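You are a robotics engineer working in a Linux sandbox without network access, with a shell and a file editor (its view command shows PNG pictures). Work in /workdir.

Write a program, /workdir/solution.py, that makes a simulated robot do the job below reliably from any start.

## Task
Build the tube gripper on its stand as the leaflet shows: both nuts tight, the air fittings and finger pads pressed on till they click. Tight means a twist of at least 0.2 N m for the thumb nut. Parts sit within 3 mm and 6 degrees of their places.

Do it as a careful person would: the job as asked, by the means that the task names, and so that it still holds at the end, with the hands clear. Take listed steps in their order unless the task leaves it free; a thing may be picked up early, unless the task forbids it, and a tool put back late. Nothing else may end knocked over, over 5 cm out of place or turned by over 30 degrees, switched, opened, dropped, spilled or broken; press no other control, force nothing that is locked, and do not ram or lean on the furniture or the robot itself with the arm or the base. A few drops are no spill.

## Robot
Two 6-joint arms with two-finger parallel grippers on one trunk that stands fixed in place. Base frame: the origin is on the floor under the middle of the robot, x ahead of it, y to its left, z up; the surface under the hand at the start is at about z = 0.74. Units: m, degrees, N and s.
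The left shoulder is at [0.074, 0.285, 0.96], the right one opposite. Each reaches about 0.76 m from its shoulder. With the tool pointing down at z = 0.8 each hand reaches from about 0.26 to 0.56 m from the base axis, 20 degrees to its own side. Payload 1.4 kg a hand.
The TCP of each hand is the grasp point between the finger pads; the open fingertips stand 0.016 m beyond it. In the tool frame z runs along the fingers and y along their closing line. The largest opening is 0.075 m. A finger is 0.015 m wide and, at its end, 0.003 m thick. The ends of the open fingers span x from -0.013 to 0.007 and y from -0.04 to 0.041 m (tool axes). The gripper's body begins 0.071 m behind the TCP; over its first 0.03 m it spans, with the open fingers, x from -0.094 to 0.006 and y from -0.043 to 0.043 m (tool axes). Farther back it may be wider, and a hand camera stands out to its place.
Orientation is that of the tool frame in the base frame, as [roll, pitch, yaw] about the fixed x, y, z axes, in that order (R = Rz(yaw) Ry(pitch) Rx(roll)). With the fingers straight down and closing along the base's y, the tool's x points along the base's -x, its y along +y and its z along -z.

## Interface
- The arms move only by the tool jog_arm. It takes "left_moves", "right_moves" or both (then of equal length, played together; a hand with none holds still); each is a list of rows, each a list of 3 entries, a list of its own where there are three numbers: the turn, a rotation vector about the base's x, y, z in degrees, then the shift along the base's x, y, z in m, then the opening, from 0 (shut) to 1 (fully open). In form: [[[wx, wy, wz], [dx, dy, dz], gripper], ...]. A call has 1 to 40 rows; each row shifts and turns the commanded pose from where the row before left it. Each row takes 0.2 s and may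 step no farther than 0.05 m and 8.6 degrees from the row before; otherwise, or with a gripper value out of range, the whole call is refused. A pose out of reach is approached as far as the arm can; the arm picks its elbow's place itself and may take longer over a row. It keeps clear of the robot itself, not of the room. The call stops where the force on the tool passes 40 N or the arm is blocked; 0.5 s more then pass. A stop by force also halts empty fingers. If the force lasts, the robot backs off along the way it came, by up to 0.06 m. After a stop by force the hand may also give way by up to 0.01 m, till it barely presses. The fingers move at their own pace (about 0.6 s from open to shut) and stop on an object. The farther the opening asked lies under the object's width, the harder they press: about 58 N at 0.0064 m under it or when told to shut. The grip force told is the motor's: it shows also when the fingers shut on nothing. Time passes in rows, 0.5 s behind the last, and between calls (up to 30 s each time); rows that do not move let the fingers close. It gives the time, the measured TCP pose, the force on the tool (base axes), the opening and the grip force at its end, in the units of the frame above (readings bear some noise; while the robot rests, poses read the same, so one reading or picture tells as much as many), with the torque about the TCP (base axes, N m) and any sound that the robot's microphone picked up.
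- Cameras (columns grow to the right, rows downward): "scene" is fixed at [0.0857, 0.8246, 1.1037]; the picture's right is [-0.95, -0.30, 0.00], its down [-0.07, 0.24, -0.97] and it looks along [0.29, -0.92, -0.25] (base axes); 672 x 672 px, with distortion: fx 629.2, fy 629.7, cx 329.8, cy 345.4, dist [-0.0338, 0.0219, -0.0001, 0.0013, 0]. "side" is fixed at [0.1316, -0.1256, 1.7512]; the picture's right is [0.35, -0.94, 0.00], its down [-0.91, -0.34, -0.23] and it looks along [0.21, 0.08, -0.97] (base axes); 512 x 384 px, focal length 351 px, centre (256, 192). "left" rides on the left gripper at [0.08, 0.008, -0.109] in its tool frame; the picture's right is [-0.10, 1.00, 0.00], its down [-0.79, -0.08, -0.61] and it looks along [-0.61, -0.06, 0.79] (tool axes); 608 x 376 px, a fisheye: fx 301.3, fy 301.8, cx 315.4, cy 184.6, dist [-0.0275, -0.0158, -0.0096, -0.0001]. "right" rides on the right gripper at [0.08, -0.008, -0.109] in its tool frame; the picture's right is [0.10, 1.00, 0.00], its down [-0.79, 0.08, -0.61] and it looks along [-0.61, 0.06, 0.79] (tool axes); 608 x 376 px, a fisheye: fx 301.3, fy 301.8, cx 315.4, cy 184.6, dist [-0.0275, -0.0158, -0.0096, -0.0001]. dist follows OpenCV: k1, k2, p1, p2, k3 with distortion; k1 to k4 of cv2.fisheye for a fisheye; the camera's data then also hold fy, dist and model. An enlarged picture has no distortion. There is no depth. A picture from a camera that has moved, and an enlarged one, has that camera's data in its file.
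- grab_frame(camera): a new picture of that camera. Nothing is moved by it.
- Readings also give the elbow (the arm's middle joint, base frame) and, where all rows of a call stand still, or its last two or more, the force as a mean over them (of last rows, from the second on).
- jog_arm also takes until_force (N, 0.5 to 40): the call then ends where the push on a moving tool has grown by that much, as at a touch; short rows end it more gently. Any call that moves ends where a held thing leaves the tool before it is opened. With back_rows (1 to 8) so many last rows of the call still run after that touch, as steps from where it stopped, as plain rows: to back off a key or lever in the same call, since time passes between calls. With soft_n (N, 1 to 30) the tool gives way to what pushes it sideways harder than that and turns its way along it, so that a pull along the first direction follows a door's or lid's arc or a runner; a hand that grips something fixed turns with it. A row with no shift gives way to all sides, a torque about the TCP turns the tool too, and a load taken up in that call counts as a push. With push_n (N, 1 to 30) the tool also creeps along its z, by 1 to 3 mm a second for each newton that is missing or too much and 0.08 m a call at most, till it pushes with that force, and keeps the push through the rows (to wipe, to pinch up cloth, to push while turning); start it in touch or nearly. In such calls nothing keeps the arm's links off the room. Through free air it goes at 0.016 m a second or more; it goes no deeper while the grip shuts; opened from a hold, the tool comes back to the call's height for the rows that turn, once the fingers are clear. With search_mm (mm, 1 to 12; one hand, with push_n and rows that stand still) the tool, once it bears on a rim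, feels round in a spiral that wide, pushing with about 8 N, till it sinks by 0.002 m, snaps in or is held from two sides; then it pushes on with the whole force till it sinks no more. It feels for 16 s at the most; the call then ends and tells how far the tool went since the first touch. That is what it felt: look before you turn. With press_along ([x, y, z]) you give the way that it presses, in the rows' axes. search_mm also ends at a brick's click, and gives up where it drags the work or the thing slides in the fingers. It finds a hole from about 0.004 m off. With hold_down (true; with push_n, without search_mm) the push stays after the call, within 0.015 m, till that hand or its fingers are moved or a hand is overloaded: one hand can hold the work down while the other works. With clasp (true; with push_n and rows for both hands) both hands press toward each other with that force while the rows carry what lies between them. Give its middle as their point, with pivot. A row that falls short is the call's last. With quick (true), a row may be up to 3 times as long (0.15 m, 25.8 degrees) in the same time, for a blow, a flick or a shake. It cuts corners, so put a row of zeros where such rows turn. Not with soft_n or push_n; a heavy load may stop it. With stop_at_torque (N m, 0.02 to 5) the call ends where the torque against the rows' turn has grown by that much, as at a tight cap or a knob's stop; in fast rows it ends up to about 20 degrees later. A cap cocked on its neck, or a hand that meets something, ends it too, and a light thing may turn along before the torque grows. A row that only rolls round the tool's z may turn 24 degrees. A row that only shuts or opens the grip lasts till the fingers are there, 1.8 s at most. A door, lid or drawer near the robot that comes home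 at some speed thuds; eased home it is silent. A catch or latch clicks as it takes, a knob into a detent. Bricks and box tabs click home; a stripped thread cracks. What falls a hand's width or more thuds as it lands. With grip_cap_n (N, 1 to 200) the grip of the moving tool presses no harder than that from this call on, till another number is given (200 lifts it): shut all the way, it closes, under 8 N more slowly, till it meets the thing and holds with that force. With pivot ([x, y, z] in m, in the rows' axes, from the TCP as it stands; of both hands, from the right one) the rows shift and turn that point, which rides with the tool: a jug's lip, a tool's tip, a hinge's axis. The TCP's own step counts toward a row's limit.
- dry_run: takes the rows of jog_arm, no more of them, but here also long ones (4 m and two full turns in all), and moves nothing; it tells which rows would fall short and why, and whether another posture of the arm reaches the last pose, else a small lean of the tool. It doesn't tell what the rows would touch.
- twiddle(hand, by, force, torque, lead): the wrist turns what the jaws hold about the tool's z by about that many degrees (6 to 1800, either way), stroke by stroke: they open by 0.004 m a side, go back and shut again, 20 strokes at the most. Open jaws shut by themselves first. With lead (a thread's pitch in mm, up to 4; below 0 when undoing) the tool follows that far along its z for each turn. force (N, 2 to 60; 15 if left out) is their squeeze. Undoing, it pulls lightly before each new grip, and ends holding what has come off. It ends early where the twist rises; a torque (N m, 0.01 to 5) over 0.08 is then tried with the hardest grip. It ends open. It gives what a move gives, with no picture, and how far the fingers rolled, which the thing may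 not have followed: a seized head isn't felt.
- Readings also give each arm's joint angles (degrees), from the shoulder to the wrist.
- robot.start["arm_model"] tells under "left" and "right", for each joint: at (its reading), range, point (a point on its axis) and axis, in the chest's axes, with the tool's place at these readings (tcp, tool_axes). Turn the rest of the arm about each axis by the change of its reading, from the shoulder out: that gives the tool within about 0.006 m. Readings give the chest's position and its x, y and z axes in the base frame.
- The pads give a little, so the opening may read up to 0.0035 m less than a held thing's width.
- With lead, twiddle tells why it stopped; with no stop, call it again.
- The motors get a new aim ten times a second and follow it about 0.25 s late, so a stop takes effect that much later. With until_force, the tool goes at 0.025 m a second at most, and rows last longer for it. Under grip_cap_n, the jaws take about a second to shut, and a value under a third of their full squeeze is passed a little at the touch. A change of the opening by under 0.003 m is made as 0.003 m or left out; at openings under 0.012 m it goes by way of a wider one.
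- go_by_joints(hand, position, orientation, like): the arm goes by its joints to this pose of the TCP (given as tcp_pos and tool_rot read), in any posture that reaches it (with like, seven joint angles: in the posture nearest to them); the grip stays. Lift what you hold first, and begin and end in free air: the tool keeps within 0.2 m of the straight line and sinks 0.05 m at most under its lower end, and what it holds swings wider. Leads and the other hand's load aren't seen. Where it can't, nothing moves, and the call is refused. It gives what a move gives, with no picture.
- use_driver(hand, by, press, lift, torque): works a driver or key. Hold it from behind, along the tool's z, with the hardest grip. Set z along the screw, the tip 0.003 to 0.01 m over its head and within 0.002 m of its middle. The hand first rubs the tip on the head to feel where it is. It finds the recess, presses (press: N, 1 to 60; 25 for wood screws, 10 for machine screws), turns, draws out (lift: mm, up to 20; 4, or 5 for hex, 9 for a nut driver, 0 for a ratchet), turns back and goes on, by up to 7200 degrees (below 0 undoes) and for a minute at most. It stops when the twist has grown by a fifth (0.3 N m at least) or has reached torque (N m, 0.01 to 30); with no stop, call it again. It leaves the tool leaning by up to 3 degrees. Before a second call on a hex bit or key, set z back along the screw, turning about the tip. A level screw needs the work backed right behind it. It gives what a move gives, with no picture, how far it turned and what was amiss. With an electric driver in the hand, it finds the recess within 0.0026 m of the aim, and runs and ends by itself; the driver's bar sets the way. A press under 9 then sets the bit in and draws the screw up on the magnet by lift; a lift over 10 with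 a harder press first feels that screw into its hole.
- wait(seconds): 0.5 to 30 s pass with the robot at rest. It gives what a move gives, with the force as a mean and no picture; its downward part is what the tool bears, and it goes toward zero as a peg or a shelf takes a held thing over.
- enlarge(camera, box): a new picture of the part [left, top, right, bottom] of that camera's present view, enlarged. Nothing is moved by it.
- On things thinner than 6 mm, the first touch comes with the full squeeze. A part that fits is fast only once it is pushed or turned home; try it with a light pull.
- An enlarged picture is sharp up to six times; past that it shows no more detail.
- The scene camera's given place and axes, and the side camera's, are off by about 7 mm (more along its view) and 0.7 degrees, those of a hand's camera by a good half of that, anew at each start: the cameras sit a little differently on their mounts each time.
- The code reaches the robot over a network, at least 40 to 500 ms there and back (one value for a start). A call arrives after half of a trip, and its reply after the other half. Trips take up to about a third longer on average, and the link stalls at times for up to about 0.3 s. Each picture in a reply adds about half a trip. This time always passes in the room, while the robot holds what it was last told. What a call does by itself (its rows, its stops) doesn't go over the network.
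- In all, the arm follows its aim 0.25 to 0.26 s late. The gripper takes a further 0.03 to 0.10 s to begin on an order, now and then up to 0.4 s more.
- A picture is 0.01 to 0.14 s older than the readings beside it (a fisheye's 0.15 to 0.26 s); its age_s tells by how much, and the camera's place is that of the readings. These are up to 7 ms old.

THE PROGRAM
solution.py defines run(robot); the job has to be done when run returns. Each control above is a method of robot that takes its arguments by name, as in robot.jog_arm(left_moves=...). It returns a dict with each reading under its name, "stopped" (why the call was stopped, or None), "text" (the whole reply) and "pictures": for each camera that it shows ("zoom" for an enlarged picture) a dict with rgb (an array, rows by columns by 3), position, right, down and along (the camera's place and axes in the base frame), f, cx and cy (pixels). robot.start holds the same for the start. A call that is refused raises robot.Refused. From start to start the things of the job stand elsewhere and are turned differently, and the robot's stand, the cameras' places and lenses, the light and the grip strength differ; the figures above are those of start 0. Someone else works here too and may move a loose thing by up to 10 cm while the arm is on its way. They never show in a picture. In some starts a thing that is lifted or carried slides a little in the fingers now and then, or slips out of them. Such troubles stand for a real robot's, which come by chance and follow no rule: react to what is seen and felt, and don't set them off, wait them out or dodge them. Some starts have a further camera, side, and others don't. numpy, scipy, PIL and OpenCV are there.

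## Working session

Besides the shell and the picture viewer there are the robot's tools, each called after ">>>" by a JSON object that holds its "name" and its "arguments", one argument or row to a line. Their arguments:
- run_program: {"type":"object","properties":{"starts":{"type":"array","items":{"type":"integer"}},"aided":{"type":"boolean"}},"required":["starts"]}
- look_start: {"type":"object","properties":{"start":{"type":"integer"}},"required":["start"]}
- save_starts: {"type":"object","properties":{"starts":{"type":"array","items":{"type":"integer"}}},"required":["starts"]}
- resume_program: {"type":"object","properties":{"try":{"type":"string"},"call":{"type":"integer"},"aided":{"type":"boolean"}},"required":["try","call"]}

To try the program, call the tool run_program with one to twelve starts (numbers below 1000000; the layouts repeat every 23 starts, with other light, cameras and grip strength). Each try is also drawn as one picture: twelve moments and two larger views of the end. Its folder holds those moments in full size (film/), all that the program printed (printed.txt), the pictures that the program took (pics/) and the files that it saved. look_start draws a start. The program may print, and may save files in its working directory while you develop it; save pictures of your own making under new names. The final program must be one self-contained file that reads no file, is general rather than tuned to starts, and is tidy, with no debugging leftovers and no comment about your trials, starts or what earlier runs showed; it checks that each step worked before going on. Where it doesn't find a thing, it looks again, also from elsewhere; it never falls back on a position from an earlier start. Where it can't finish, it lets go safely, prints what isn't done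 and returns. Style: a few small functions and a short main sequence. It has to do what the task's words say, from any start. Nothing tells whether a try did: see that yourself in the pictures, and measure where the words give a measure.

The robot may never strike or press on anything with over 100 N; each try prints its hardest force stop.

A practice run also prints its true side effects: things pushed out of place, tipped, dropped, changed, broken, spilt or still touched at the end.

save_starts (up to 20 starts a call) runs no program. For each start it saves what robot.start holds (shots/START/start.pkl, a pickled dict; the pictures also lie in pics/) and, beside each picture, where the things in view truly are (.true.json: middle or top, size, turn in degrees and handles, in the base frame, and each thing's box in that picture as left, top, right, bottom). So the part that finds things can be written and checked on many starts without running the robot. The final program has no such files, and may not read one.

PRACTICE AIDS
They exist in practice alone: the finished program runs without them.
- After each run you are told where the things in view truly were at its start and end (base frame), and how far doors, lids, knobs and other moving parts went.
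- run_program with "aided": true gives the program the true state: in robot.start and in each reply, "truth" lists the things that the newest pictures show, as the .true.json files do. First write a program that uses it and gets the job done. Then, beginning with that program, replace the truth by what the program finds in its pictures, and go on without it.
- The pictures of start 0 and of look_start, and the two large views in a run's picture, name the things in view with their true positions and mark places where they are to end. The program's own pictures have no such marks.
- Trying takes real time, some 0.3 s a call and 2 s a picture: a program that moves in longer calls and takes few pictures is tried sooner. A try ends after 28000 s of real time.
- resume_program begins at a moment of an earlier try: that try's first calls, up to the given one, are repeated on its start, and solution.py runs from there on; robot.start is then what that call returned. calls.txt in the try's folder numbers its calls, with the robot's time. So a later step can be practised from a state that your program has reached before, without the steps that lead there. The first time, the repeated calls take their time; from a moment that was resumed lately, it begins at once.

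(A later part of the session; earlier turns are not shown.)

```bash
cd /workdir && ls src dev && wc -l src/* && cat src/a_math.py src/b_*.py src/c_*.py
```

```text
dev:
b1.pkl
b1.py
c1.py
c2.py
c3.py
c4.py
cmp.py
devlog.py
devlog_old.py
e1.py
e2.py
e3.py
e4.py
ed.py
ex0.py
f1.py
f2.py
fit0.py
g1.py
g2.py
g3.py
g4.pkl
g4.py
g5.pkl
g5.py
g6.py
g7.py
g8.py
kin0.py
lay.py
lg.py
m1.py
m2.py
m3.py
m4.py
m5.py
m6.py
m7.py
m8.py
mh.py
mont.py
off.py
p1.py
plot.py
s1.pkl
s1.py
s2.pkl
s2.py
s3.py
s4.py
s5.py
s6.py
s7.py
sm.py
state.py
t1.py
x1.py
x2.py
x3.py

src:
a_math.py
b_shape.py
c_parts.py
d_vision.py
e_find.py
f_arm.py
g_space.py
h_look.py
i_plan.py
j_hand.py
k_fit.py
l_haul.py
m_main.py
  121 src/a_math.py
   82 src/b_shape.py
  103 src/c_parts.py
  187 src/d_vision.py
  134 src/e_find.py
  120 src/f_arm.py
  113 src/g_space.py
  288 src/h_look.py
  103 src/i_plan.py
  124 src/j_hand.py
  177 src/k_fit.py
  121 src/l_haul.py
   22 src/m_main.py
 1695 total
"""Builds the tube gripper on its stand. Lengths are in mm, angles in degrees, forces in N."""
import collections
import contextlib
import functools
import itertools
import operator

import cv2
import numpy as np
from numpy.linalg import inv, norm, solve
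from scipy.spatial import ConvexHull
from scipy.spatial.transform import Rotation

X, Y, Z = np.eye(3)
TABLE, BOARD = 740, 750
by_first, by_merit = operator.itemgetter(0), operator.attrgetter("merit")


class Trouble(Exception):
    """A step that did not work out."""


class Stopped(Trouble):
    """A move that the robot ended early."""


# ---------------------------------------------------------------- poses

def pose(turn=(0, 0, 0), shift=(0, 0, 0)):
    """4x4 poses from rotation vectors and shifts; either may be an array of them."""
    w, shift = np.broadcast_arrays(np.radians(turn), shift)
    angle = norm(w, axis=-1)[..., None, None] + 1e-12
    k = np.cross(np.eye(3), w[..., None, :]) / angle
    T = np.zeros(w.shape[:-1] + (4, 4))
    T[..., :3, :3] = np.eye(3) + np.sin(angle) * k + (1 - np.cos(angle)) * k @ k
    T[..., :3, 3], T[..., 3, 3] = shift, 1
    return T


def spin(axis, angle):
    return pose(np.multiply.outer(angle, axis))


def at(x=0, y=0, z=0):
    return pose(shift=np.stack(np.broadcast_arrays(x, y, z), -1))


def nudge(step):
    """The pose of a 6-vector: turn, then shift."""
    return pose(step[..., :3], step[..., 3:])


def gap(A, B):
    """The 6-vector that leads from pose A to pose B, in the axes of A."""
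    D = inv(A) @ B
    return np.concatenate([Rotation.from_matrix(D[..., :3, :3]).as_rotvec(degrees=True), D[..., :3, 3]], -1)


def place(T, points):
    return points @ np.swapaxes(T[..., :3, :3], -1, -2) + T[..., None, :3, 3]


def unit(v):
    return v / (norm(v, axis=-1, keepdims=True) + 1e-12)


def angle(a, b):
    return np.degrees(np.arccos(np.clip((unit(a) * unit(b)).sum(-1), -1, 1)))


def heading(v):
    return np.degrees(np.arctan2(v[..., 1], v[..., 0]))


def facing(axis):
    """The least turn that brings z onto the axis."""
    return pose(unit(np.cross(Z, axis) + 1e-9 * X) * angle(Z, axis)[..., None])


def downward(yaw, pitch=0, roll=0):
    """The tool pointing down, leaning by pitch towards the heading yaw, with its camera behind it."""
    return spin(Z, yaw) @ spin(X, roll) @ spin(Y, 180 - np.asarray(pitch))


# ---------------------------------------------------------------- kinematics

AXES = np.array([Z, Y, Y, Y, X, Z])
LINKS = at(*np.array([[20, 0, 0], [0, 0, 264], [-60, 0, 245], [0, 0, 73.9], [0, 0, 0], [44.1, 0, 166.5]]).T)
LOW, HIGH = np.array([[-148, -88, 2, -88, -88, -118], [148, 118, 175, 88, 88, 118]])
STIFFNESS = np.radians([80e3, 80e3, 80e3, 10e3, 10e3, 10e3])


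def frames(base, q):
    """The frames of the six joints, before each one turns, and last that of the tool."""
    chain = [at(*base)]
    for i, axis in enumerate(AXES):
        chain.append(chain[-1] @ spin(axis, q[..., i]) @ LINKS[i])
    return chain


def joints(base, T):
    """The joint angles for tool poses; not a number where the arm is too short."""
    wrist = T[..., :3, :] @ [-44.1, 0, -166.5, 1] - base
    yaw = heading(wrist)
    R = spin(Z, -yaw) @ T
    pitch, side = np.arctan2(R[..., 0, 2], R[..., 2, 2]) % (2 * np.pi), np.arcsin(-R[..., 1, 2].clip(-1, 1))
    roll = heading((spin(X, -np.degrees(side)) @ spin(Y, -np.degrees(pitch)) @ R)[..., 0])
    r, z = norm(wrist[..., :2], axis=-1) - 20 - 73.9 * np.sin(pitch), wrist[..., 2] - 73.9 * np.cos(pitch)
    upper, fore = 264, np.hypot(60, 245)
    cosine = (r * r + z * z - upper ** 2 - fore ** 2) / (2 * upper * fore)
    bend = np.arccos(np.where(abs(cosine) < 1, cosine, np.nan))
    shoulder = np.arctan2(r, z) - np.arctan2(fore * np.sin(bend), upper + fore * np.cos(bend))
    elbow = bend + np.arctan2(60, 245)
    return np.stack([yaw, *np.degrees([shoulder, elbow, pitch - shoulder - elbow, side]), roll], -1)


def leeway(q):
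    """Degrees to the nearest joint limit or to the stretched elbow."""
    return np.nan_to_num(np.minimum(q - LOW - [0, 0, 22, 0, 0, 0], HIGH - q).min(-1), nan=-99)


# ---------------------------------------------------------------- shapes

def rect(width, depth, z, x=0, y=0):
    return np.array([[-1, -1, 0], [1, -1, 0], [1, 1, 0], [-1, 1, 0]]) * [width / 2, depth / 2, 0] + [x, y, z]


def ring(diameter, z, x=0, y=0, corners=20):
    return place(spin(Z, np.arange(corners) * 360 / corners), X[None] * diameter / 2)[:, 0] + [x, y, z]


def slab(width, depth, bottom, top, x=0, y=0):
    return np.vstack([rect(width, depth, z, x, y) for z in (bottom, top)])


def rod(diameter, bottom, top, x=0, y=0, corners=20):
    return np.vstack([ring(diameter, z, x, y, corners) for z in (bottom, top)])


class Shape:
    """Convex solids (corners, colour) and flat marks (outline, colour), as bounding planes and sample points."""

    def __init__(self, solids=(), marks=(), step=2):
        self.solids, self.marks, self.step = list(solids), list(marks), step
        self.planes, self.edges, self.faces = [], [np.zeros((0, 12))], [np.zeros((0, 7))]
        for corners, colour in self.solids:
            self.add_solid(ConvexHull(corners), colour)
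        for outline, colour in self.marks:
            normal = unit(np.cross(outline[1] - outline[0], outline[2] - outline[1]))
            for a, b in zip(outline, np.roll(outline, 1, 0)):
                self.add_edge(a, b, normal, normal)
            for triangle in zip(outline[1:], outline[2:], itertools.repeat(outline[0])):
                self.add_face(np.array(triangle), normal, colour)
        self.edges, self.faces = np.vstack(self.edges), np.vstack(self.faces)
        self.corners = np.vstack([corners for corners, _ in self.solids + self.marks])
        self.middle = (self.corners.min(0) + self.corners.max(0)) / 2
        self.radius = norm(self.corners - self.middle, axis=1).max()

    def add_solid(self, hull, colour):
        self.planes.append(np.unique(hull.equations.round(6), axis=0))
        normals = hull.equations[:, :3]
        for i, triangle in enumerate(hull.simplices):
            self.add_face(hull.points[triangle], normals[i], colour)
            for k, j in enumerate(hull.neighbors[i]):
                if j > i and normals[i] @ normals[j] < 0.9999:
                    self.add_edge(*hull.points[np.delete(triangle, k)], normals[i], normals[j])

    def add_edge(self, a, b, first, second):
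        count = int(norm(b - a) / self.step + len(self.edges) * 0.618 % 1)
        points = a + (np.arange(count)[:, None] + 0.5) / max(count, 1) * (b - a)
        self.edges.append(np.c_[points, np.tile(np.r_[unit(b - a), first, second], (count, 1))])

    def add_face(self, triangle, normal, colour):
        count = int(norm(np.cross(*(triangle[1:] - triangle[0]))) / (4 * self.step ** 2) + len(self.faces) * 0.618 % 1)
        u, v = np.sqrt((np.arange(count) + 0.5) / max(count, 1)), (np.arange(count) * 0.618 + 0.5) % 1
        points = np.c_[1 - u, u * (1 - v), u * v] @ triangle
        self.faces.append(np.c_[points, np.tile(np.r_[normal, colour], (count, 1))])

    def planes_at(self, T):
        return [planes @ inv(T) for planes in self.planes]


def outside(solids, points):
    """How far each point lies outside all the solids, each given by its planes."""
    if not solids:
        return np.full(points.shape[:-1], 999.0)
    planes = np.vstack(solids)
    starts = np.cumsum([0] + [len(p) for p in solids[:-1]])
    return np.maximum.reduceat(points @ planes[:, :3].T + planes[:, 3], starts, -1).min(-1)


def hidden(solids, points, eye, margin=-0.25):
    """Which points the solids, grown by the margin, hide from the eye."""
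    if not solids or not len(points):
        return np.zeros(len(points), bool)
    planes = np.vstack(solids)
    starts = np.cumsum([0] + [len(p) for p in solids[:-1]])
    rate = (eye - points) @ planes[:, :3].T + 1e-9
    cross = (margin - points @ planes[:, :3].T - planes[:, 3]) / rate
    enter = np.maximum.reduceat(np.where(rate < 0, cross, 0), starts, 1).clip(0)
    return (enter < np.minimum.reduceat(np.where(rate > 0, cross, 1), starts, 1).clip(max=1)).any(1)


# ---------------------------------------------------------------- the kit and the hand

ANY, GREY, BLACK, YELLOW, GOLD, ORANGE, RED, BLUE = range(8)
BOTH = (-1, 1)


def finger_pieces(width, sections):
    """Both fingers as convex pieces; a section gives z, the back edge, the inner face's relief and the thickness."""
    cuts = [[(x, width / 2 + relief + y, z) for x in (back, 6) for y in (0, thick)]
            for z, back, relief, thick in sections]
    return [(np.array(a + b) * [1, side, 1], BLACK) for a, b in zip(cuts, cuts[1:]) for side in BOTH]


FINGER = ((16, -6.7, 0, 2.85), (-10.65, -29, 0.65, 6.9), (-30, -47.3, 2.1, 13.5), (-56, -90, 3, 22), (-74, -94, 3, 22))


@functools.cache
def hand(width):
    """The gripper in the tool frame: fingers, rail, motor, and last the camera's stalk and the camera."""
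    body = (slab(104, 88, -92, -70, -42), rod(62, -200, -92, -44, 0, 8), slab(90, 24, -135, -119, 32),
            place(at(80, 0, -109) @ spin(Y, -37.6), slab(28, 44, -28, 0)))
    return Shape(finger_pieces(width, FINGER) + [(piece, BLACK) for piece in body], step=5)


def fingertips(width):
    shape = Shape(finger_pieces(width, FINGER[:3]), step=0.8)
    shape.edges = shape.edges[(abs(shape.edges[:, 5]) > 0.3) | (shape.edges[:, 2] > 15.9)]
    return shape


def fitting(colour):
    stem = np.vstack([ring(3.6, 0), rod(5.9, 1.8, 12)])
    return Shape([(stem, GOLD), (rod(14, 12, 18), GOLD), (rod(13.3, 18, 37.7), colour)], [(ring(5.5, 37.7), ANY)], 0.8)


def body():
    solids = [(slab(152, 40, 0, 6.8), GREY), (slab(45.2, 29.6, 6.8, 62), GREY), (slab(59.6, 15.5, 62, 68), GREY),
              (slab(57.8, 26, 26, 54, 0, 28), BLACK), (slab(58, 38, 32, 48, 0, -34), GREY)]
    marks = []
    for side, colour in zip(BOTH, (RED, BLUE)):
        solids += [(slab(17.6, 19.6, 68, 76, 18 * side), GREY), (slab(6, 10, 76, 119, 18 * side), GREY)]
        marks += [(ring(7.1, 6.8, 62 * side), ANY), (ring(9.3, 6.8, 36 * side, 11), ANY),
                  (rect(10.8, 8.6, 54, 16 * side, 31.2), BLACK), (ring(20.8, 48, 16 * side, -40), colour),
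                  (ring(6.3, 48, 16 * side, -40), ANY)]
    return Shape(solids, marks, 2)


def pad():
    ribs = [place(at(8 * side, y, 10) @ spin(Y, 90 * side), rect(16, 1.7, 0)) for side in BOTH for y in (-5, 5)]
    return Shape([(slab(16, 20, 0, 10), ORANGE), (slab(15.8, 19.8, 10, 19.8), ORANGE)],
                 [(outline, ORANGE) for outline in ribs + [rect(8.5, 12.6, 0)[::-1]]], 0.8)


# Each part's origin is the middle of its underside as it is fitted; the stand's lies on its block between the studs.
SHAPES = {
    "stand": Shape([(slab(188.9, 118.9, -27.6, -11.9, 0, -10.2), BLACK), (slab(152, 48, -11.9, 0), GREY)]
                   + [(rod(5.8, 0, 33.5, 62 * side, 0, 16), ANY) for side in BOTH],
                   [(rect(180.4, 14.3, -11.7, 0, -59.1), YELLOW)]
                   + [(ring(8.6, 0, 36 * side, 10.8), BLACK) for side in BOTH], 2.5),
    "dowel": Shape([(np.vstack([rod(8, 1.6, 30.4), rod(5.7, 0, 32)]), ANY)], step=0.8),
    "spacer": Shape([(slab(152, 44, 0.3, 12), BLUE)],
                    [(ring(size, z, x * side, y)[::way], ANY) for side in BOTH for z, way in ((12, 1), (0.3, -1))
                     for size, x, y in ((7.3, 62, 0), (9.5, 36, 11))], 2),
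    "body": body(),
    "nut": Shape([(rod(15, 0, 4.3), GOLD), (rod(25.5, 4.3, 16, corners=32), GOLD)],
                 [(ring(7.3, 16), ANY), (ring(7.3, 0)[::-1], ANY)], 0.8),
    "sensor": Shape([(slab(10, 8, 0, 36.8), YELLOW), (slab(9.85, 7.8, 36.8, 44), BLACK)], step=0.8),
    "red fitting": fitting(RED),
    "blue fitting": fitting(BLUE),
    "finger": Shape([(slab(16, 19.9, 0, 34), BLACK)],
                    [(rect(6.4, 10.4, 34), BLACK), (rect(6.4, 10.4, 0)[::-1], BLACK)], 0.8),
    "pad": pad(),
    "board": Shape([(slab(600, 320, -10, 0), ANY), (slab(165, 24, 0, 12.5, 202.5, 100), GREY),
                    (slab(80, 24, 0, 15, 157.5, 35), GREY)] + [(slab(8, 60, 0, 10, x, -55), GREY) for x in (-250, -160)],
                   [(ring(size, 12.5, x, 100), BLACK) for x, size in ((135, 9), (180, 7), (225, 9), (270, 7))], 4),
    "neighbours": Shape([(slab(150, 145, -10, 66, 400, 140), ANY),
                         (np.vstack([rect(480, 200, -10, 80, 365), rect(480, 20, 290, 80, 455)]), ANY)], step=50),
    "robot": Shape([(slab(250, 980, 800, 900, 40), ANY)]
                   + [(rod(130, 900, 1020, 60, 300 * side, 8), ANY) for side in BOTH], step=50),
}

# The leaflet's steps: the part, its seat on the stand, the height above it at which it meets its hole or post, the
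# height to which it slides under a light push, and that push.
Step = collections.namedtuple("Step", "kind seat entry proud push")
STEPS = ([Step("dowel", at(36 * side, 10.8, -12), 12, 0, 2) for side in BOTH]
         + [Step("spacer", at(), 33.5, 0, 2), Step("body", at(z=12), 21.5, 0, 2)]
         + [Step("nut", at(62 * side, 0, 18.8), 14.7, 6.5, 2) for side in BOTH]
         + [Step("sensor", at(16 * side, 31.2, 42), 24, 0, 2) for side in BOTH]
         + [Step("red fitting", at(-16, -40, 48), 12, 4.5, 7), Step("blue fitting", at(16, -40, 48), 12, 4.5, 7)]
         + [Step("finger", at(18 * side, 0, 88), 43, 0, 2) for side in BOTH]
         + [Step("pad", at(18 * side, 0, 122), 9, 1.5, 7) for side in BOTH])
CLICKING = ("red fitting", "blue fitting", "pad")
END_FOR_END = ("dowel", "spacer", "finger")


@functools.cache
def built(count):
    """The shape of the stand after that many steps."""
    members = [(SHAPES["stand"], np.eye(4))] + [(SHAPES[step.kind], step.seat) for step in STEPS[:count]]
    return Shape([(place(T, corners), colour) for shape, T in members for corners, colour in shape.solids],
                 [(place(T, corners), colour) for shape, T in members for corners, colour in shape.marks], 1.5)
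```

```bash
cd /workdir && cat src/d_*.py src/e_*.py
```

```text
# ---------------------------------------------------------------- seeing

def ramp(value, zero, one):
    return np.clip((value - zero) / (one - zero), 0, 1)


def tones(rgb, board):
    """Redness, blueness and lightness, as logarithms relative to the colour of the board."""
    r, g, b = np.moveaxis(np.log((rgb + 8) / (board + 8)), -1, 0)
    return r - g, b - g, (r + g + b) / 3


def colours(rgb, board):
    """How well pixels agree with each of the kit's colours."""
    red, blue, light = tones(rgb, board)
    plain = ramp(abs(red + 0.1), 0.3, 0.2) * ramp(abs(blue - 0.15), 0.35, 0.25)
    brass = ramp(blue, -0.1, -0.35) * ramp(red, 0.45, 0.3)
    return np.array([0 * red, plain * ramp(blue, 0.05, 0.18), plain * ramp(light, -0.2, -0.6), brass, brass,
                     ramp(red, 0.3, 0.45) * ramp(blue, -0.08, -0.2), ramp(red, 0.2, 0.4) * ramp(blue, -0.18, -0.06),
                     ramp(blue, 0.38, 0.55)])


class View:
    """An enlarged picture of a hand camera, with the arm's state when it was taken."""

    def __init__(self, picture, arm):
        self.rgb = cv2.GaussianBlur(picture["rgb"].astype(np.float32), (0, 0), 0.9)
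        self.f, self.centre = picture["f"], np.array([picture["cx"], picture["cy"]]) - 0.5
        self.arm, self.q, self.width = arm, arm.q.copy(), arm.width
        self.locate()

    def locate(self):
        self.tool = self.arm.tool(self.q)
        self.camera = self.tool @ self.arm.mount
        self.eye, self.layers = self.camera[:3, 3], {}
        self.hand = [planes - [0, 0, 0, 1.2] for planes in hand(round(self.width)).planes_at(self.tool)[:-3]]

    def pixels(self, points):
        c = (points - self.eye) @ self.camera[:3, :3]
        return self.centre + self.f * c[..., :2] / c[..., 2:].clip(1)

    def points(self, pixels, z):
        """Where the rays of pixels meet the height z."""
        rays = np.c_[pixels - self.centre, np.full(len(pixels), self.f)] @ self.camera[:3, :3].T
        return self.eye + rays * ((z - self.eye[2]) / rays[:, 2].clip(max=-1))[:, None]

    def zoom(self, point):
        """Pixels to a millimetre at that point."""
        return self.f / max(20, (point - self.eye) @ self.camera[:3, 2])

    def frames(self, points):
        return (abs(self.pixels(points) / self.rgb.shape[1::-1] - 0.5) < 0.49).all(1)

    def shows(self, points, blockers=()):
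        inside = self.frames(points)
        inside[inside] = ~hidden(self.hand + list(blockers), points[inside], self.eye)
        return inside

    def sample(self, pixels):
        return cv2.remap(self.rgb, pixels.astype(np.float32), None, cv2.INTER_LINEAR, borderMode=cv2.BORDER_REPLICATE)

    def maps(self, scale):
        """The shrunken picture as maps from 0 to 255: one for each colour, then edges of eight directions."""
        if scale not in self.layers:
            small = cv2.resize(self.rgb, None, fx=1 / scale, fy=1 / scale, interpolation=cv2.INTER_AREA)
            level = 8 * (small.mean(2, keepdims=True) + 30)
            gx, gy = cv2.Sobel(small, -1, 1, 0) / level, cv2.Sobel(small, -1, 0, 1) / level
            cos, sin = (gx * gx - gy * gy).sum(2), 2 * (gx * gy).sum(2)
            strength, turn = 1 - 1 / (1 + np.hypot(cos, sin) / 0.02 ** 2), np.arctan2(sin, cos)
            edges = [cv2.GaussianBlur(strength * np.cos(turn - k * np.pi / 4).clip(0) ** 2, (0, 0), 0.7)
                     for k in range(8)]
            stack = np.uint8(255 * np.concatenate([colours(small, self.arm.board_colour), edges]))
            self.layers[scale] = np.pad(stack, ((0, 0), (40, 40), (40, 40)))
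        return self.layers[scale]


def outline(view, shape, T, blockers, most=700):
    """The edge points that the view shows: in the shape's frame, as pixels, with their normals and lengths there."""
    points, along, first, second = np.hsplit(shape.edges, 4)
    sight = place(inv(T), view.eye[None]) - points
    a, b = (sight * first).sum(1) > 0, (sight * second).sum(1) > 0
    rounded = abs((first * second).sum(1) - 0.95) < 0.0495
    keep = np.flatnonzero(np.where(rounded, a ^ b, a | b) & view.frames(place(T, points)))
    skip = 1 + len(keep) // most
    keep = keep[::skip][view.shows(place(T, points[keep[::skip]]), shape.planes_at(T) + list(blockers))]
    pixels = view.pixels(place(T, points[keep]))
    tangent = view.pixels(place(T, points[keep] + along[keep])) - pixels
    return points[keep], pixels, unit(tangent[:, ::-1] * [-1, 1]), norm(tangent, axis=1) * shape.step * skip


def patches(view, shape, T, blockers, most=120):
    """Pixels at which the view should show the shape's coloured faces, and those colours."""
    points, normals, colour = place(T, shape.faces[:, :3]), shape.faces[:, 3:6] @ T[:3, :3].T, shape.faces[:, 6]
    area = np.cumsum((unit(view.eye - points) * normals).sum(1).clip(0) * (colour != ANY) * view.frames(points))
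    keep = np.searchsorted(area, np.linspace(0, area[-1], most + 2)[1:-1] if area[-1] else [])
    keep = keep[view.shows(points[keep], shape.planes_at(T) + list(blockers))]
    return view.pixels(points[keep]), colour[keep].astype(int)


def slide(view, shape, T, reach, blockers=(), grain=1.0):
    """Shifts a pose across the view, by up to reach, to where edges and colours match best. Gives match and pose."""
    _, pixels, normals, lengths = outline(view, shape, T, blockers, 200)
    if len(pixels) < 12:
        return 0, T
    zoom = view.zoom(place(T, shape.middle[None])[0])
    scale = int(2 ** np.clip(max(round(np.log2(zoom * grain)), np.ceil(np.log2(zoom * reach / 38))), 0, 4))
    r = min(39, int(reach * zoom / scale) + 1)
    windows = np.lib.stride_tricks.sliding_window_view(view.maps(scale), (2 * r + 1,) * 2, (1, 2))

    def match(pixels, layers, weights):
        u, v = ((pixels + 0.5) // scale).astype(int).T + 40 - r
        return np.tensordot(np.float32(weights / (255 * weights.sum() + 1e-9)), windows[layers, v, u], 1)

    spots, colour = patches(view, shape, T, blockers, 60)
    total = match(pixels, 8 + np.round(heading(normals) / 22.5).astype(int) % 8, lengths)
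    total += 0.5 * match(spots, colour, np.ones(len(spots)))
    _, best, _, spot = cv2.minMaxLoc(total)
    return best, at(*view.camera[:3, :2] @ (np.array(spot) - r) * scale / zoom) @ T


def search(view, shape, T, reach, blockers=()):
    """The three shifts of a pose, by up to reach in any direction, at which its edges match best."""
    points, _, normals, lengths = outline(view, shape, T, blockers, 200)
    if len(points) < 12:
        return []
    points = place(T, points)
    scale = int(2 ** np.clip(round(np.log2(view.zoom(points.mean(0)) * reach / 8)), 0, 4))
    shifts = np.mgrid[-6:7, -6:7, -6:7:1.5].reshape(3, -1).T @ facing(points.mean(0) - view.eye)[:3, :3].T * reach / 6
    maps, found = view.maps(scale), []
    u, v = ((view.pixels(points + shifts[:, None]) + 0.5) // scale + 40).clip(0, np.array(maps.shape[:0:-1]) - 1).astype(int).T
    total = lengths @ maps[8 + np.round(heading(normals) / 22.5).astype(int)[:, None] % 8, v, u]
    for _ in range(3):
        found.append(at(*shifts[total.argmax()]) @ T)
        total[norm(shifts - shifts[total.argmax()], axis=1) < reach / 2.5] = 0
    return found


def seek_edges(view, pixels, normals, reach):
    """For each pixel, the offset to the likeliest edge along its normal and how clear that edge is."""
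    steps = np.arange(-reach - 2, reach + 3)
    line = pixels[:, None] + steps[:, None] * normals[:, None]
    profile = sum(view.sample(line + side * normals[:, None, ::-1] * [-1, 1]) for side in (-1.5, 0, 1.5)) / 3
    slope = norm(profile[:, 2:] - profile[:, :-2], axis=2) / 2
    contrast = slope[:, 1:-1] / (profile[:, 2:-2].mean(2) + 30)
    peaks = (slope[:, 1:-1] >= slope[:, 2:]) & (slope[:, 1:-1] >= slope[:, :-2])
    merit = peaks * (contrast.clip(max=0.06) + 0.1 * contrast) * np.exp(-(steps[2:-2] / reach) ** 2)
    i, j = np.arange(len(pixels)), merit.argmax(1)
    a, b, c = slope[i, j], slope[i, j + 1], slope[i, j + 2]
    offset = steps[j + 2] + np.clip((a - c) / (2 * (a - 2 * b + c) - 1e-9), -0.5, 0.5)
    return offset, peaks[i, j] * ramp(contrast[i, j], 0.008, 0.03)


Fit = collections.namedtuple("Fit", "merit support colour T cov")


def refine(view, shape, T, prior, cov, blockers=(), reaches=(8, 5, 3, 2)):
    """Fits a shape's pose to the edges in a view, from T, given a prior pose and its covariance."""
    trust = inv(cov)
    for reach in reaches:
        points, pixels, normals, lengths = outline(view, shape, T, blockers)
        if len(points) < 12:
            return Fit(-1e9, 0, 0, prior, cov)
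        offset, clear = seek_edges(view, pixels, normals, reach)
        relative = inv(view.camera) @ T
        c = place(relative, points)
        push = view.f / c[:, 2:] * np.c_[normals, -(normals * c[:, :2]).sum(1) / c[:, 2]] @ relative[:3, :3]
        J, step, pull = np.c_[np.radians(np.cross(points, push)), push], np.zeros(6), trust @ gap(T, prior)
        share = lengths * min(1 / 8, 80 / lengths.sum())
        for _ in range(6):
            weight = share * clear / (1 + ((offset - J @ step) / (0.25 * reach + 0.3)) ** 2)
            total = J.T * weight @ J + trust
            step = solve(total, J.T * weight @ offset + pull)
        T = T @ nudge(step)
    zoom = view.zoom(place(T, shape.middle[None])[0])
    support = np.average(clear * np.exp(-((offset - J @ step) / max(1, 0.3 * zoom)) ** 2), weights=lengths)
    spots, colour = patches(view, shape, T, blockers)
    agreement = 1
    if len(spots):
        agreement = colours(view.sample(spots[None])[0], view.arm.board_colour)[colour, np.arange(len(spots))].mean()
    return Fit((support + 0.5 * agreement - 0.7) * lengths.sum() / zoom, support, agreement, T, inv(total))


def spread(turn, shift):
    """The covariance of a pose that is known to within a turn and a shift."""
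    return np.diag(np.r_[turn * np.ones(3), shift * np.ones(3)] ** 2)


# ---------------------------------------------------------------- finding things

Kind = collections.namedtuple("Kind", "colour size support rests spins weight")
UPRIGHT, INVERTED, ON_FACE, ON_SIDE = (0, 0, 0), (0, 180, 0), (0, 90, 0), (90, 0, 0)
FITTING_RESTS = ((ON_FACE, 360), ((0, 103, 0), 360), (INVERTED, 1))

# The colour that gives a part away and the size of that patch, the edge support that a true match reaches, the
# ways it may rest (a tilt, and the range of headings that differ), how often it repeats round z, and its weight.
KINDS = {
    "stand": Kind(YELLOW, 50, 0.45, ((UPRIGHT, 360),), 1, 0),
    "body": Kind(ANY, 70, 0.45, ((UPRIGHT, 360), ((44, 0, 0), 360), ((-51, 0, 0), 360)), 1, 5),
    "spacer": Kind(BLUE, 70, 0.5, ((UPRIGHT, 360),), 1, 2.5),
    "red fitting": Kind(RED, 13, 0.4, FITTING_RESTS, 24, 0),
    "blue fitting": Kind(BLUE, 13, 0.4, FITTING_RESTS, 24, 0),
    "pad": Kind(ORANGE, 18, 0.4, ((UPRIGHT, 180), (INVERTED, 180), (ON_FACE, 360), (ON_SIDE, 360)), 2, 0),
    "nut": Kind(GOLD, 20, 0.4, ((UPRIGHT, 1), (INVERTED, 1), *(((0, t, 0), 360) for t in (25, 50, 70, 90))), 24, 0),
    "sensor": Kind(YELLOW, 8, 0.45, ((UPRIGHT, 180), (ON_FACE, 360), (ON_SIDE, 360)), 2, 0),
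    "finger": Kind(BLACK, 18, 0.5, ((UPRIGHT, 180), (ON_FACE, 180), (ON_SIDE, 180)), 2, 0),
    "dowel": Kind(ANY, 8, 0.45, ((UPRIGHT, 1), (ON_FACE, 180)), 24, 0),
}


class Thing:
    def __init__(self, kind, T):
        self.kind, self.T, self.shape = kind, T, SHAPES[kind]

    def middle(self, T=None):
        return place(self.T if T is None else T, self.shape.middle[None])[0]

    def planes(self):
        return self.shape.planes_at(self.T)


def planes_of(things):
    return [planes for thing in things for planes in thing.planes()]


def blockers_of(view, things, point, radius):
    """The solids of those things that may stand between the view and a ball round the point."""
    near = []
    for thing in things:
        way, offset = unit(view.eye - point), thing.middle() - point
        if norm(offset - way * max(0, offset @ way)) < radius + thing.shape.radius:
            near.append(thing)
    return planes_of(near)


@functools.cache
def rests(kind):
    """For each way in which a thing may lie, its poses by heading: touching z = 0, with its middle on the z axis."""
    shape, step = SHAPES[kind], 8 if SHAPES[kind].radius > 50 else 15
    ways = [spin(Z, np.arange(0, span, step)) @ pose(tilt) @ at(*-shape.middle) for tilt, span in KINDS[kind].rests]
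    return [at(z=-place(turns, shape.corners)[..., 2].min(1)) @ turns for turns in ways]


def alike(shape, A, B):
    """Whether two poses are turned the same, but for the shape's symmetry."""
    a, b = ((shape.corners - shape.middle) @ T[:3, :3].T for T in (A, B))
    return norm(a[:, None] - b, axis=2).min(1).max() < 0.18 * shape.radius


def free_pixels(view, things):
    """The half-size picture's pixels that neither the hand nor known things, nor the board's rim, account for."""
    mask = np.ones(np.array(view.rgb.shape[:2]) // 2, np.uint8)
    pieces = [place(view.tool, corners) for corners, _ in hand(round(view.width)).solids[:-3]]
    for thing in things:
        solids = [place(thing.T, corners) for corners, _ in thing.shape.solids]
        pieces += solids[1:] if thing.kind == "board" else solids
    for corners in pieces:
        if ((corners - view.eye) @ view.camera[:3, 2] > 5).all():
            cv2.fillConvexPoly(mask, cv2.convexHull(np.int32(view.pixels(corners) / 2)), 0)
    return cv2.erode(mask, np.ones((5, 5), np.uint8))


def seeds(view, kind, things):
    """Pixels near which something unaccounted for might be of this kind, each with its strength."""
    maps = view.maps(2)[:, 40:-40, 40:-40] / np.float32(255)
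    colour, size = KINDS[kind][:2]
    edges = maps[8:] * free_pixels(view, things)
    size *= view.zoom(view.points(np.array([view.rgb.shape[1::-1]]) / 2, BOARD)[0]) / 2
    if colour == ANY:
        blurred = np.array([cv2.GaussianBlur(layer, (0, 0), size / 2) for layer in edges])
        cue = 6 * np.sqrt(blurred[:4] * blurred[4:]).max(0)
    else:
        cue = cv2.GaussianBlur(maps[colour] * free_pixels(view, things), (0, 0), size / 2.5)
    peaks = (cue == cv2.dilate(cue, np.ones((int(size) | 1,) * 2, np.uint8))) & (cue > 0.13)
    return [(cue[v, u], np.array([u, v]) * 2 + 0.5) for v, u in np.argwhere(peaks)]


def telling(kind):
    """The middle of the faces whose colour gives a kind away."""
    faces, colour = SHAPES[kind].faces, KINDS[kind].colour
    return faces[(faces[:, 6] == colour) | (colour == ANY), :3].mean(0)


def identify(view, kind, pixel, floor, blockers):
    """The fits of a kind, in the ways it may rest on the floor, that best explain the view round a pixel."""
    shape, guesses = SHAPES[kind], []
    reach, grain = max(0.5 * KINDS[kind].size + 6, shape.radius - 45), min(2.5, 0.4 + shape.radius / 40)
    for turns in rests(kind):
        anchors = place(turns, telling(kind)[None])[:, 0]
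        poses = at(*(view.points(pixel[None], floor + anchors[0, 2]) - anchors).T) @ turns
        guesses += sorted((slide(view, shape, T, reach, blockers, grain) for T in poses), key=lambda pair: -pair[0])[:4]
    if shape.radius > 50:
        guesses = [slide(view, shape, T @ spin(Z, turn), 12, blockers, 1.5) for _, T in guesses for turn in (-6, -2, 2, 6)]
    guesses = sorted(guesses, key=by_first)[:-13:-1]
    fits = [refine(view, shape, T, T, spread(6, 5), blockers) for match, T in guesses if match > 0.8 * guesses[0][0]]
    return sorted(fits, key=lambda fit: -fit.merit)


def plausible(kind, fit, stricter=0):
    return fit.support > KINDS[kind].support + stricter and fit.colour > 0.35


def find_board(views, blockers):
    """The board's pose, from where the views show its colour rather than the table's, and then from its edges."""
    grid = np.stack(np.meshgrid(np.arange(4, 600, 6.0), np.arange(4, 600, 6.0)), -1).reshape(-1, 2)
    points = np.vstack([view.points(grid, BOARD) for view in views])
    red, blue, light = np.hstack([tones(view.sample(grid[None])[0], view.arm.board_colour) for view in views])
    vote = ((abs(blue) < 0.06) * 1.0 - (abs(blue - 0.15) < 0.06)) * (abs(red + 0.04) < 0.09) * (light > -0.5)
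    best, bins = (-np.inf, None), [np.arange(-1000, 1000, 5)] * 2
    for yaw in np.arange(-105, -75):
        x, y, _ = place(spin(Z, -yaw), points).T
        cells = np.histogram2d(x, y, bins, weights=vote)[0] / (np.histogram2d(x, y, bins)[0] + 0.1)
        _, score, _, (j, i) = cv2.minMaxLoc(cv2.blur(cells, (65, 121)))
        best = max(best, (score, spin(Z, yaw) @ at(5 * i - 997.5, 5 * j - 997.5, BOARD)), key=by_first)
    T, cov = best[1], spread([0.1, 0.1, 1.5], [6, 6, 0.5])
    for reaches, view in itertools.product(((12, 8, 5), (5, 3, 2)), views):
        fit = refine(view, SHAPES["board"], T, T, cov + spread([0.01, 0.01, 0.1], [0.7, 0.7, 0.1]), blockers, reaches)
        if fit.support > 0.4:
            T, cov = fit.T, fit.cov
    return at(*T[:2, 3], BOARD) @ spin(Z, heading(T[:3, 0]))
```

```bash
cd /workdir && cat src/f_*.py src/g_*.py
```

```text
# ---------------------------------------------------------------- the arms

class Arm:
    """One arm: what it reads, what it was last told, what it holds, and the corrections found by calibration."""

    def __init__(self, robot, side):
        self.robot, self.side, self.sign = robot, side, 1 if side == "left" else -1
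        self.base, self.rest = np.array([60, 300 * self.sign, 960]), np.array([50 * self.sign, -12, 108, 72, 0, 0])
        self.offset, self.footing, self.board_colour = np.zeros(6), np.eye(4), np.array([130, 120, 95])
        self.load, self.hold, self.clarity, self.source = None, None, 0, None
        self.opening, self.adrift, self.clicks = 75, False, 0
        self.read(robot.start)
        self.relax()
        self.told, picture = self.tool(self.q), robot.start["pictures"][side]
        axes = Rotation.from_matrix(np.c_[picture["right"], picture["down"], picture["along"]])
        self.mount = inv(self.tool(self.q)) @ pose(axes.as_rotvec(degrees=True), 1000 * np.array(picture["position"]))

    def read(self, reply):
        turn = Rotation.from_euler("xyz", reply[self.side + "_tool_rot"], degrees=True).as_rotvec(degrees=True)
        self.q = joints(self.base, pose(turn, 1000 * np.array(reply[self.side + "_tcp_pos"])))
        self.width = 1000 * reply[self.side + "_width"]
        self.clicks += any(sound in str(reply.get("heard")) for sound in ("snap", "click"))
        if self.load:
            self.load.T = self.tool(self.q) @ self.hold
        return reply

    def relax(self):
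        """Makes the pose that the arm has got to the one that it is meant to have."""
        self.goal, self.bias = self.q, np.zeros(6)

    def tool(self, q):
        return self.footing @ frames(self.base, q + self.offset)[-1]

    def reach(self, T):
        return joints(self.base, inv(self.footing) @ T) - self.offset

    def strain(self, q, point, force, twist):
        """How far the soft joints give to a force at a point and a twist."""
        chain = self.footing @ np.array(frames(self.base, q + self.offset))
        axes = (chain[:6, :3, :3] @ AXES[..., None])[..., 0]
        return (axes * (np.cross(point - chain[:6, :3, 3], force) + twist)).sum(1) / STIFFNESS

    def command(self, q, force=(0, 0, 0), twist=(0, 0, 0)):
        """What the joints must be told so that at q they carry the load and exert a force and a twist with it."""
        point = self.load.middle(self.tool(q) @ self.hold) if self.load else self.tool(q)[:3, 3]
        force = force + Z * (KINDS[self.load.kind].weight if self.load else 0)
        return np.clip(q + self.bias + self.strain(q, point, force, twist), LOW + [0, 0, 14, 0, 0, 0], HIGH)

    def under_load(self):
        """The tool's pose while it pushes on something: the links bend a little beyond what the joints read."""
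        return self.tool(self.q - 0.08 * (joints(self.base, self.told) - self.command(self.q)))

    def anchor(self):
        """In free air, makes sure again of what the joints are told."""
        reply = self.read(self.robot.wait(seconds=0.5))
        self.told, self.adrift = frames(self.base, self.q)[-1], False
        self.read(self.robot.go_by_joints(hand=self.side, position=reply[self.side + "_tcp_pos"],
                                          orientation=reply[self.side + "_tool_rot"], like=reply[self.side + "_joint angles"]))

    def row(self, q):
        """The row that leads on to a command. It is rounded here as the robot would, so that no error adds up."""
        T = frames(self.base, q)[-1]
        turn = Rotation.from_matrix(T[:3, :3] @ self.told[:3, :3].T).as_rotvec(degrees=True).round(2)
        shift = ((T - self.told)[:3, 3] / 1000).round(4)
        self.told = pose(turn, self.told[:3, 3] + 1000 * shift) @ at(*-self.told[:3, 3]) @ self.told
        return [turn.tolist(), shift.tolist(), self.opening / 75]

    def drive(self, *commands, pace=40):
        """Runs through commands: joint angles, at pace mm a row, or an opening. Gives the last reply."""
        if any(np.isnan(command).any() for command in commands):
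            raise Trouble(f"a pose is beyond the {self.side} arm's reach")
        rows, last = [], joints(self.base, self.told)
        for command in commands:
            if np.ndim(command) == 0:
                self.opening = min(command, 75)
                rows.append([[0, 0, 0], [0, 0, 0], self.opening / 75])
            else:
                poses = frames(self.base, np.linspace(last, command, 11))[-1]
                turn, shift = 10 * norm(gap(poses[:-1], poses[1:]).reshape(-1, 2, 3), axis=2).max(0)
                rows += map(self.row, np.linspace(last, command, 2 + int(max(turn / 8.3, shift / pace)))[1:])
                last = command
        for i in range(0, len(rows), 40):
            reply = self.read(self.robot.jog_arm(**{self.side + "_moves": rows[i:i + 40]}))
            if reply["stopped"]:
                self.told, self.adrift = frames(self.base, self.q)[-1], True
                self.relax()
                raise Stopped(f"the {self.side} arm stopped: {reply['stopped']}")
        return reply

    def glide(self, T, pace=20, force=(0, 0, 0)):
        """Moves the tool straight to a pose."""
        start = self.tool(self.goal)
        way = gap(start, T)
        shares = np.linspace(0, 1, 2 + int(norm(way[3:]) / pace))[1:, None]
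        path = self.reach(start @ nudge(shares * way))
        commands = [self.command(q, share * force) for q, share in zip(path, shares)]
        if not np.isnan(path).any():
            self.goal = path[-1]
        return self.drive(*commands, pace=max(pace, 12))

    def settle(self, T, within, tries=5):
        """Moves to a pose in free air and works off what friction and sag leave."""
        self.glide(T)
        for _ in range(tries):
            error = (T - self.tool(self.q))[:3, 3] * [1, 1, 0.6]
            if norm(error) < within:
                break
            self.bias = np.clip(self.bias + 0.8 * (self.goal - self.q), -3, 3)
            self.drive(self.command(self.goal))

    def shoot(self, point, radius):
        """A view of the ball round a point, taken at rest."""
        self.read(self.robot.wait(seconds=0.5))
        seen = place(inv(self.tool(self.q) @ self.mount), point[None])[0]
        u, v = np.clip([315, 185] + 297 * np.radians(angle(seen, Z)) * unit(seen[:2]), 40, [568, 336])
        half = np.clip(297 * np.arctan(radius / norm(seen)), 40, min(150, u, 608 - u))
        box = [int(u - half), int(v - min(half, v, 376 - v)), int(u + half), int(v + min(half, v, 376 - v))]
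        return View(self.robot.enlarge(camera=self.side, box=box)["pictures"]["zoom"], self)


# ---------------------------------------------------------------- free space

def cells(points):
    """The rows and columns of the 2 mm grid that covers the table."""
    return (points[..., 0] * 0.5 + 50.5).astype(int).clip(0, 549), (points[..., 1] * 0.5 + 400.5).astype(int).clip(0, 799)


@functools.cache
def hand_points(width):
    """Points on the hand: closely spaced ones near the fingertips, and coarser ones on the rest."""
    solids = hand(width).solids
    shapes = Shape(solids[:4], step=3.5), Shape(solids[4:], step=9)
    return [np.float32(np.vstack([shape.corners, shape.edges[:, :3], shape.faces[:, :3]])) for shape in shapes]


class Relief:
    """The height of whatever is topmost, all over the table."""

    def __init__(self, things, least=TABLE):
        self.maps = {0: np.full((550, 800), least, np.float32)}
        for thing in things:
            for (corners, _), planes in zip(thing.shape.solids, thing.planes()):
                rows, columns = cells(place(thing.T, corners))
                window = np.s_[rows.min():rows.max() + 1, columns.min():columns.max() + 1]
                ground = 2.0 * np.moveaxis(np.mgrid[window], 0, -1) - [100, 800]
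                slope = planes[:, 2] + 1e-9
                levels = -(ground @ planes[:, :2].T + planes[:, 3]) / slope
                top, bottom = levels[..., slope > 0].min(-1), levels[..., slope < 0].max(-1)
                self.maps[0][window] = np.maximum(self.maps[0][window], np.where(top > bottom, top, 0))

    def height(self, points, margin=0):
        """The greatest height within the margin of each point; the least one for a margin below zero."""
        if margin not in self.maps:
            disc = cv2.getStructuringElement(cv2.MORPH_ELLIPSE, (abs(margin) | 1,) * 2)
            self.maps[margin] = (cv2.dilate if margin > 0 else cv2.erode)(self.maps[0], disc)
        return self.maps[margin][cells(points)]

    def headroom(self, T, points, margin=0):
        """For each pose, how far the points could sink."""
        parts = (place(np.float32(T[i:i + 100]), np.float32(points)) for i in range(0, len(T), 100))
        return np.concatenate([[]] + [(part[..., 2] - self.height(part, margin)).min(1) for part in parts])

    def clears(self, T, width, margin, above=0):
        """For each tool pose, whether the hand keeps that margin sideways and that height above things."""
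        tips, rest = hand_points(round(width))
        free = np.ones(len(T), bool)
        for points, more in ((tips[:32], 0), (rest[::8], 4), (tips, 0), (rest, 4)):
            free[free] = self.headroom(T[free], points, margin + more) > above + more
        return free


def free(arm, relief, T, margin):
    """For each tool pose, whether the hand and its load keep the margin from everything."""
    fine = relief.clears(T, max(arm.width, arm.opening), margin, margin)
    return fine & (relief.headroom(T @ arm.hold, arm.load.shape.edges[::3, :3], margin) > margin) if arm.load else fine


def route(arm, relief, goal):
    """Joint poses that lead to the goal, with the arm raised at the shoulder or the elbow as far as need be."""
    def clear(start, end, margin):
        return free(arm, relief, arm.tool(np.linspace(start, end, 3 + int(abs(end - start).max() / 3))), margin) * 1

    lifts = np.array([[0, 5, 11, 0, 19, 30, 0], [0, 0, 0, 14, 0, 0, 32]]).T @ -np.eye(6)[1:3]
    ways = [[lift for lift in lifts if not lift.any() or leeway(q + lift) > 0 and np.diff(clear(q, q + lift, 0)).min() >= 0]
            for q in (arm.goal, goal)]
    for margin, (first, last) in itertools.product((16, 8, 2), sorted(itertools.product(*ways), key=norm)):
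        if clear(arm.goal + first, goal + last, margin).all():
            return [q + lift for q, lift in ((arm.goal, first), (goal, last)) if lift.any()] + [goal]
    raise Trouble(f"the {arm.side} arm has no free way")


class Bench:
    """The two arms, the things that are known to be on the table, and how many steps are done."""

    def __init__(self, robot):
        self.arms = [Arm(robot, side) for side in ("left", "right")]
        self.things, self.done, self.failures = [Thing("robot", np.eye(4))], 0, 0
        self.unknown, self.sought, self.phantoms, self.dice = 870, None, [], np.random.default_rng(0)

    def all(self, kind):
        return [thing for thing in self.things if thing.kind == kind]

    def one(self, kind):
        return self.all(kind)[0]

    def without(self, *things):
        return [thing for thing in self.things if thing not in things]

    def relief(self, *without):
        """The relief of all that is not in a hand, and no lower than what may stand about unseen."""
        return Relief(self.without(*without, *(arm.load for arm in self.arms)), self.unknown)

    def wanted(self, kind):
        return sum(step.kind == kind for step in STEPS[self.done:])

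    def travel(self, arm, goal, opening=None):
        """Takes an arm to a joint pose in free air, with the other one out of its way."""
        for other in self.arms:
            if other is not arm and abs(other.goal - other.rest).max() > 5:
                self.swing(other, other.rest)
        self.swing(arm, goal, opening)

    def swing(self, arm, goal, opening=None):
        if np.isnan(goal).any():
            raise Trouble(f"a pose is beyond the {arm.side} arm's reach")
        if arm.adrift:
            arm.anchor()
        arm.opening = arm.opening if opening is None else opening
        stops, arm.bias = route(arm, self.relief(), goal), np.zeros(6)
        arm.drive(*map(arm.command, stops), pace=30 if arm.load else 45)
        arm.goal = goal
```

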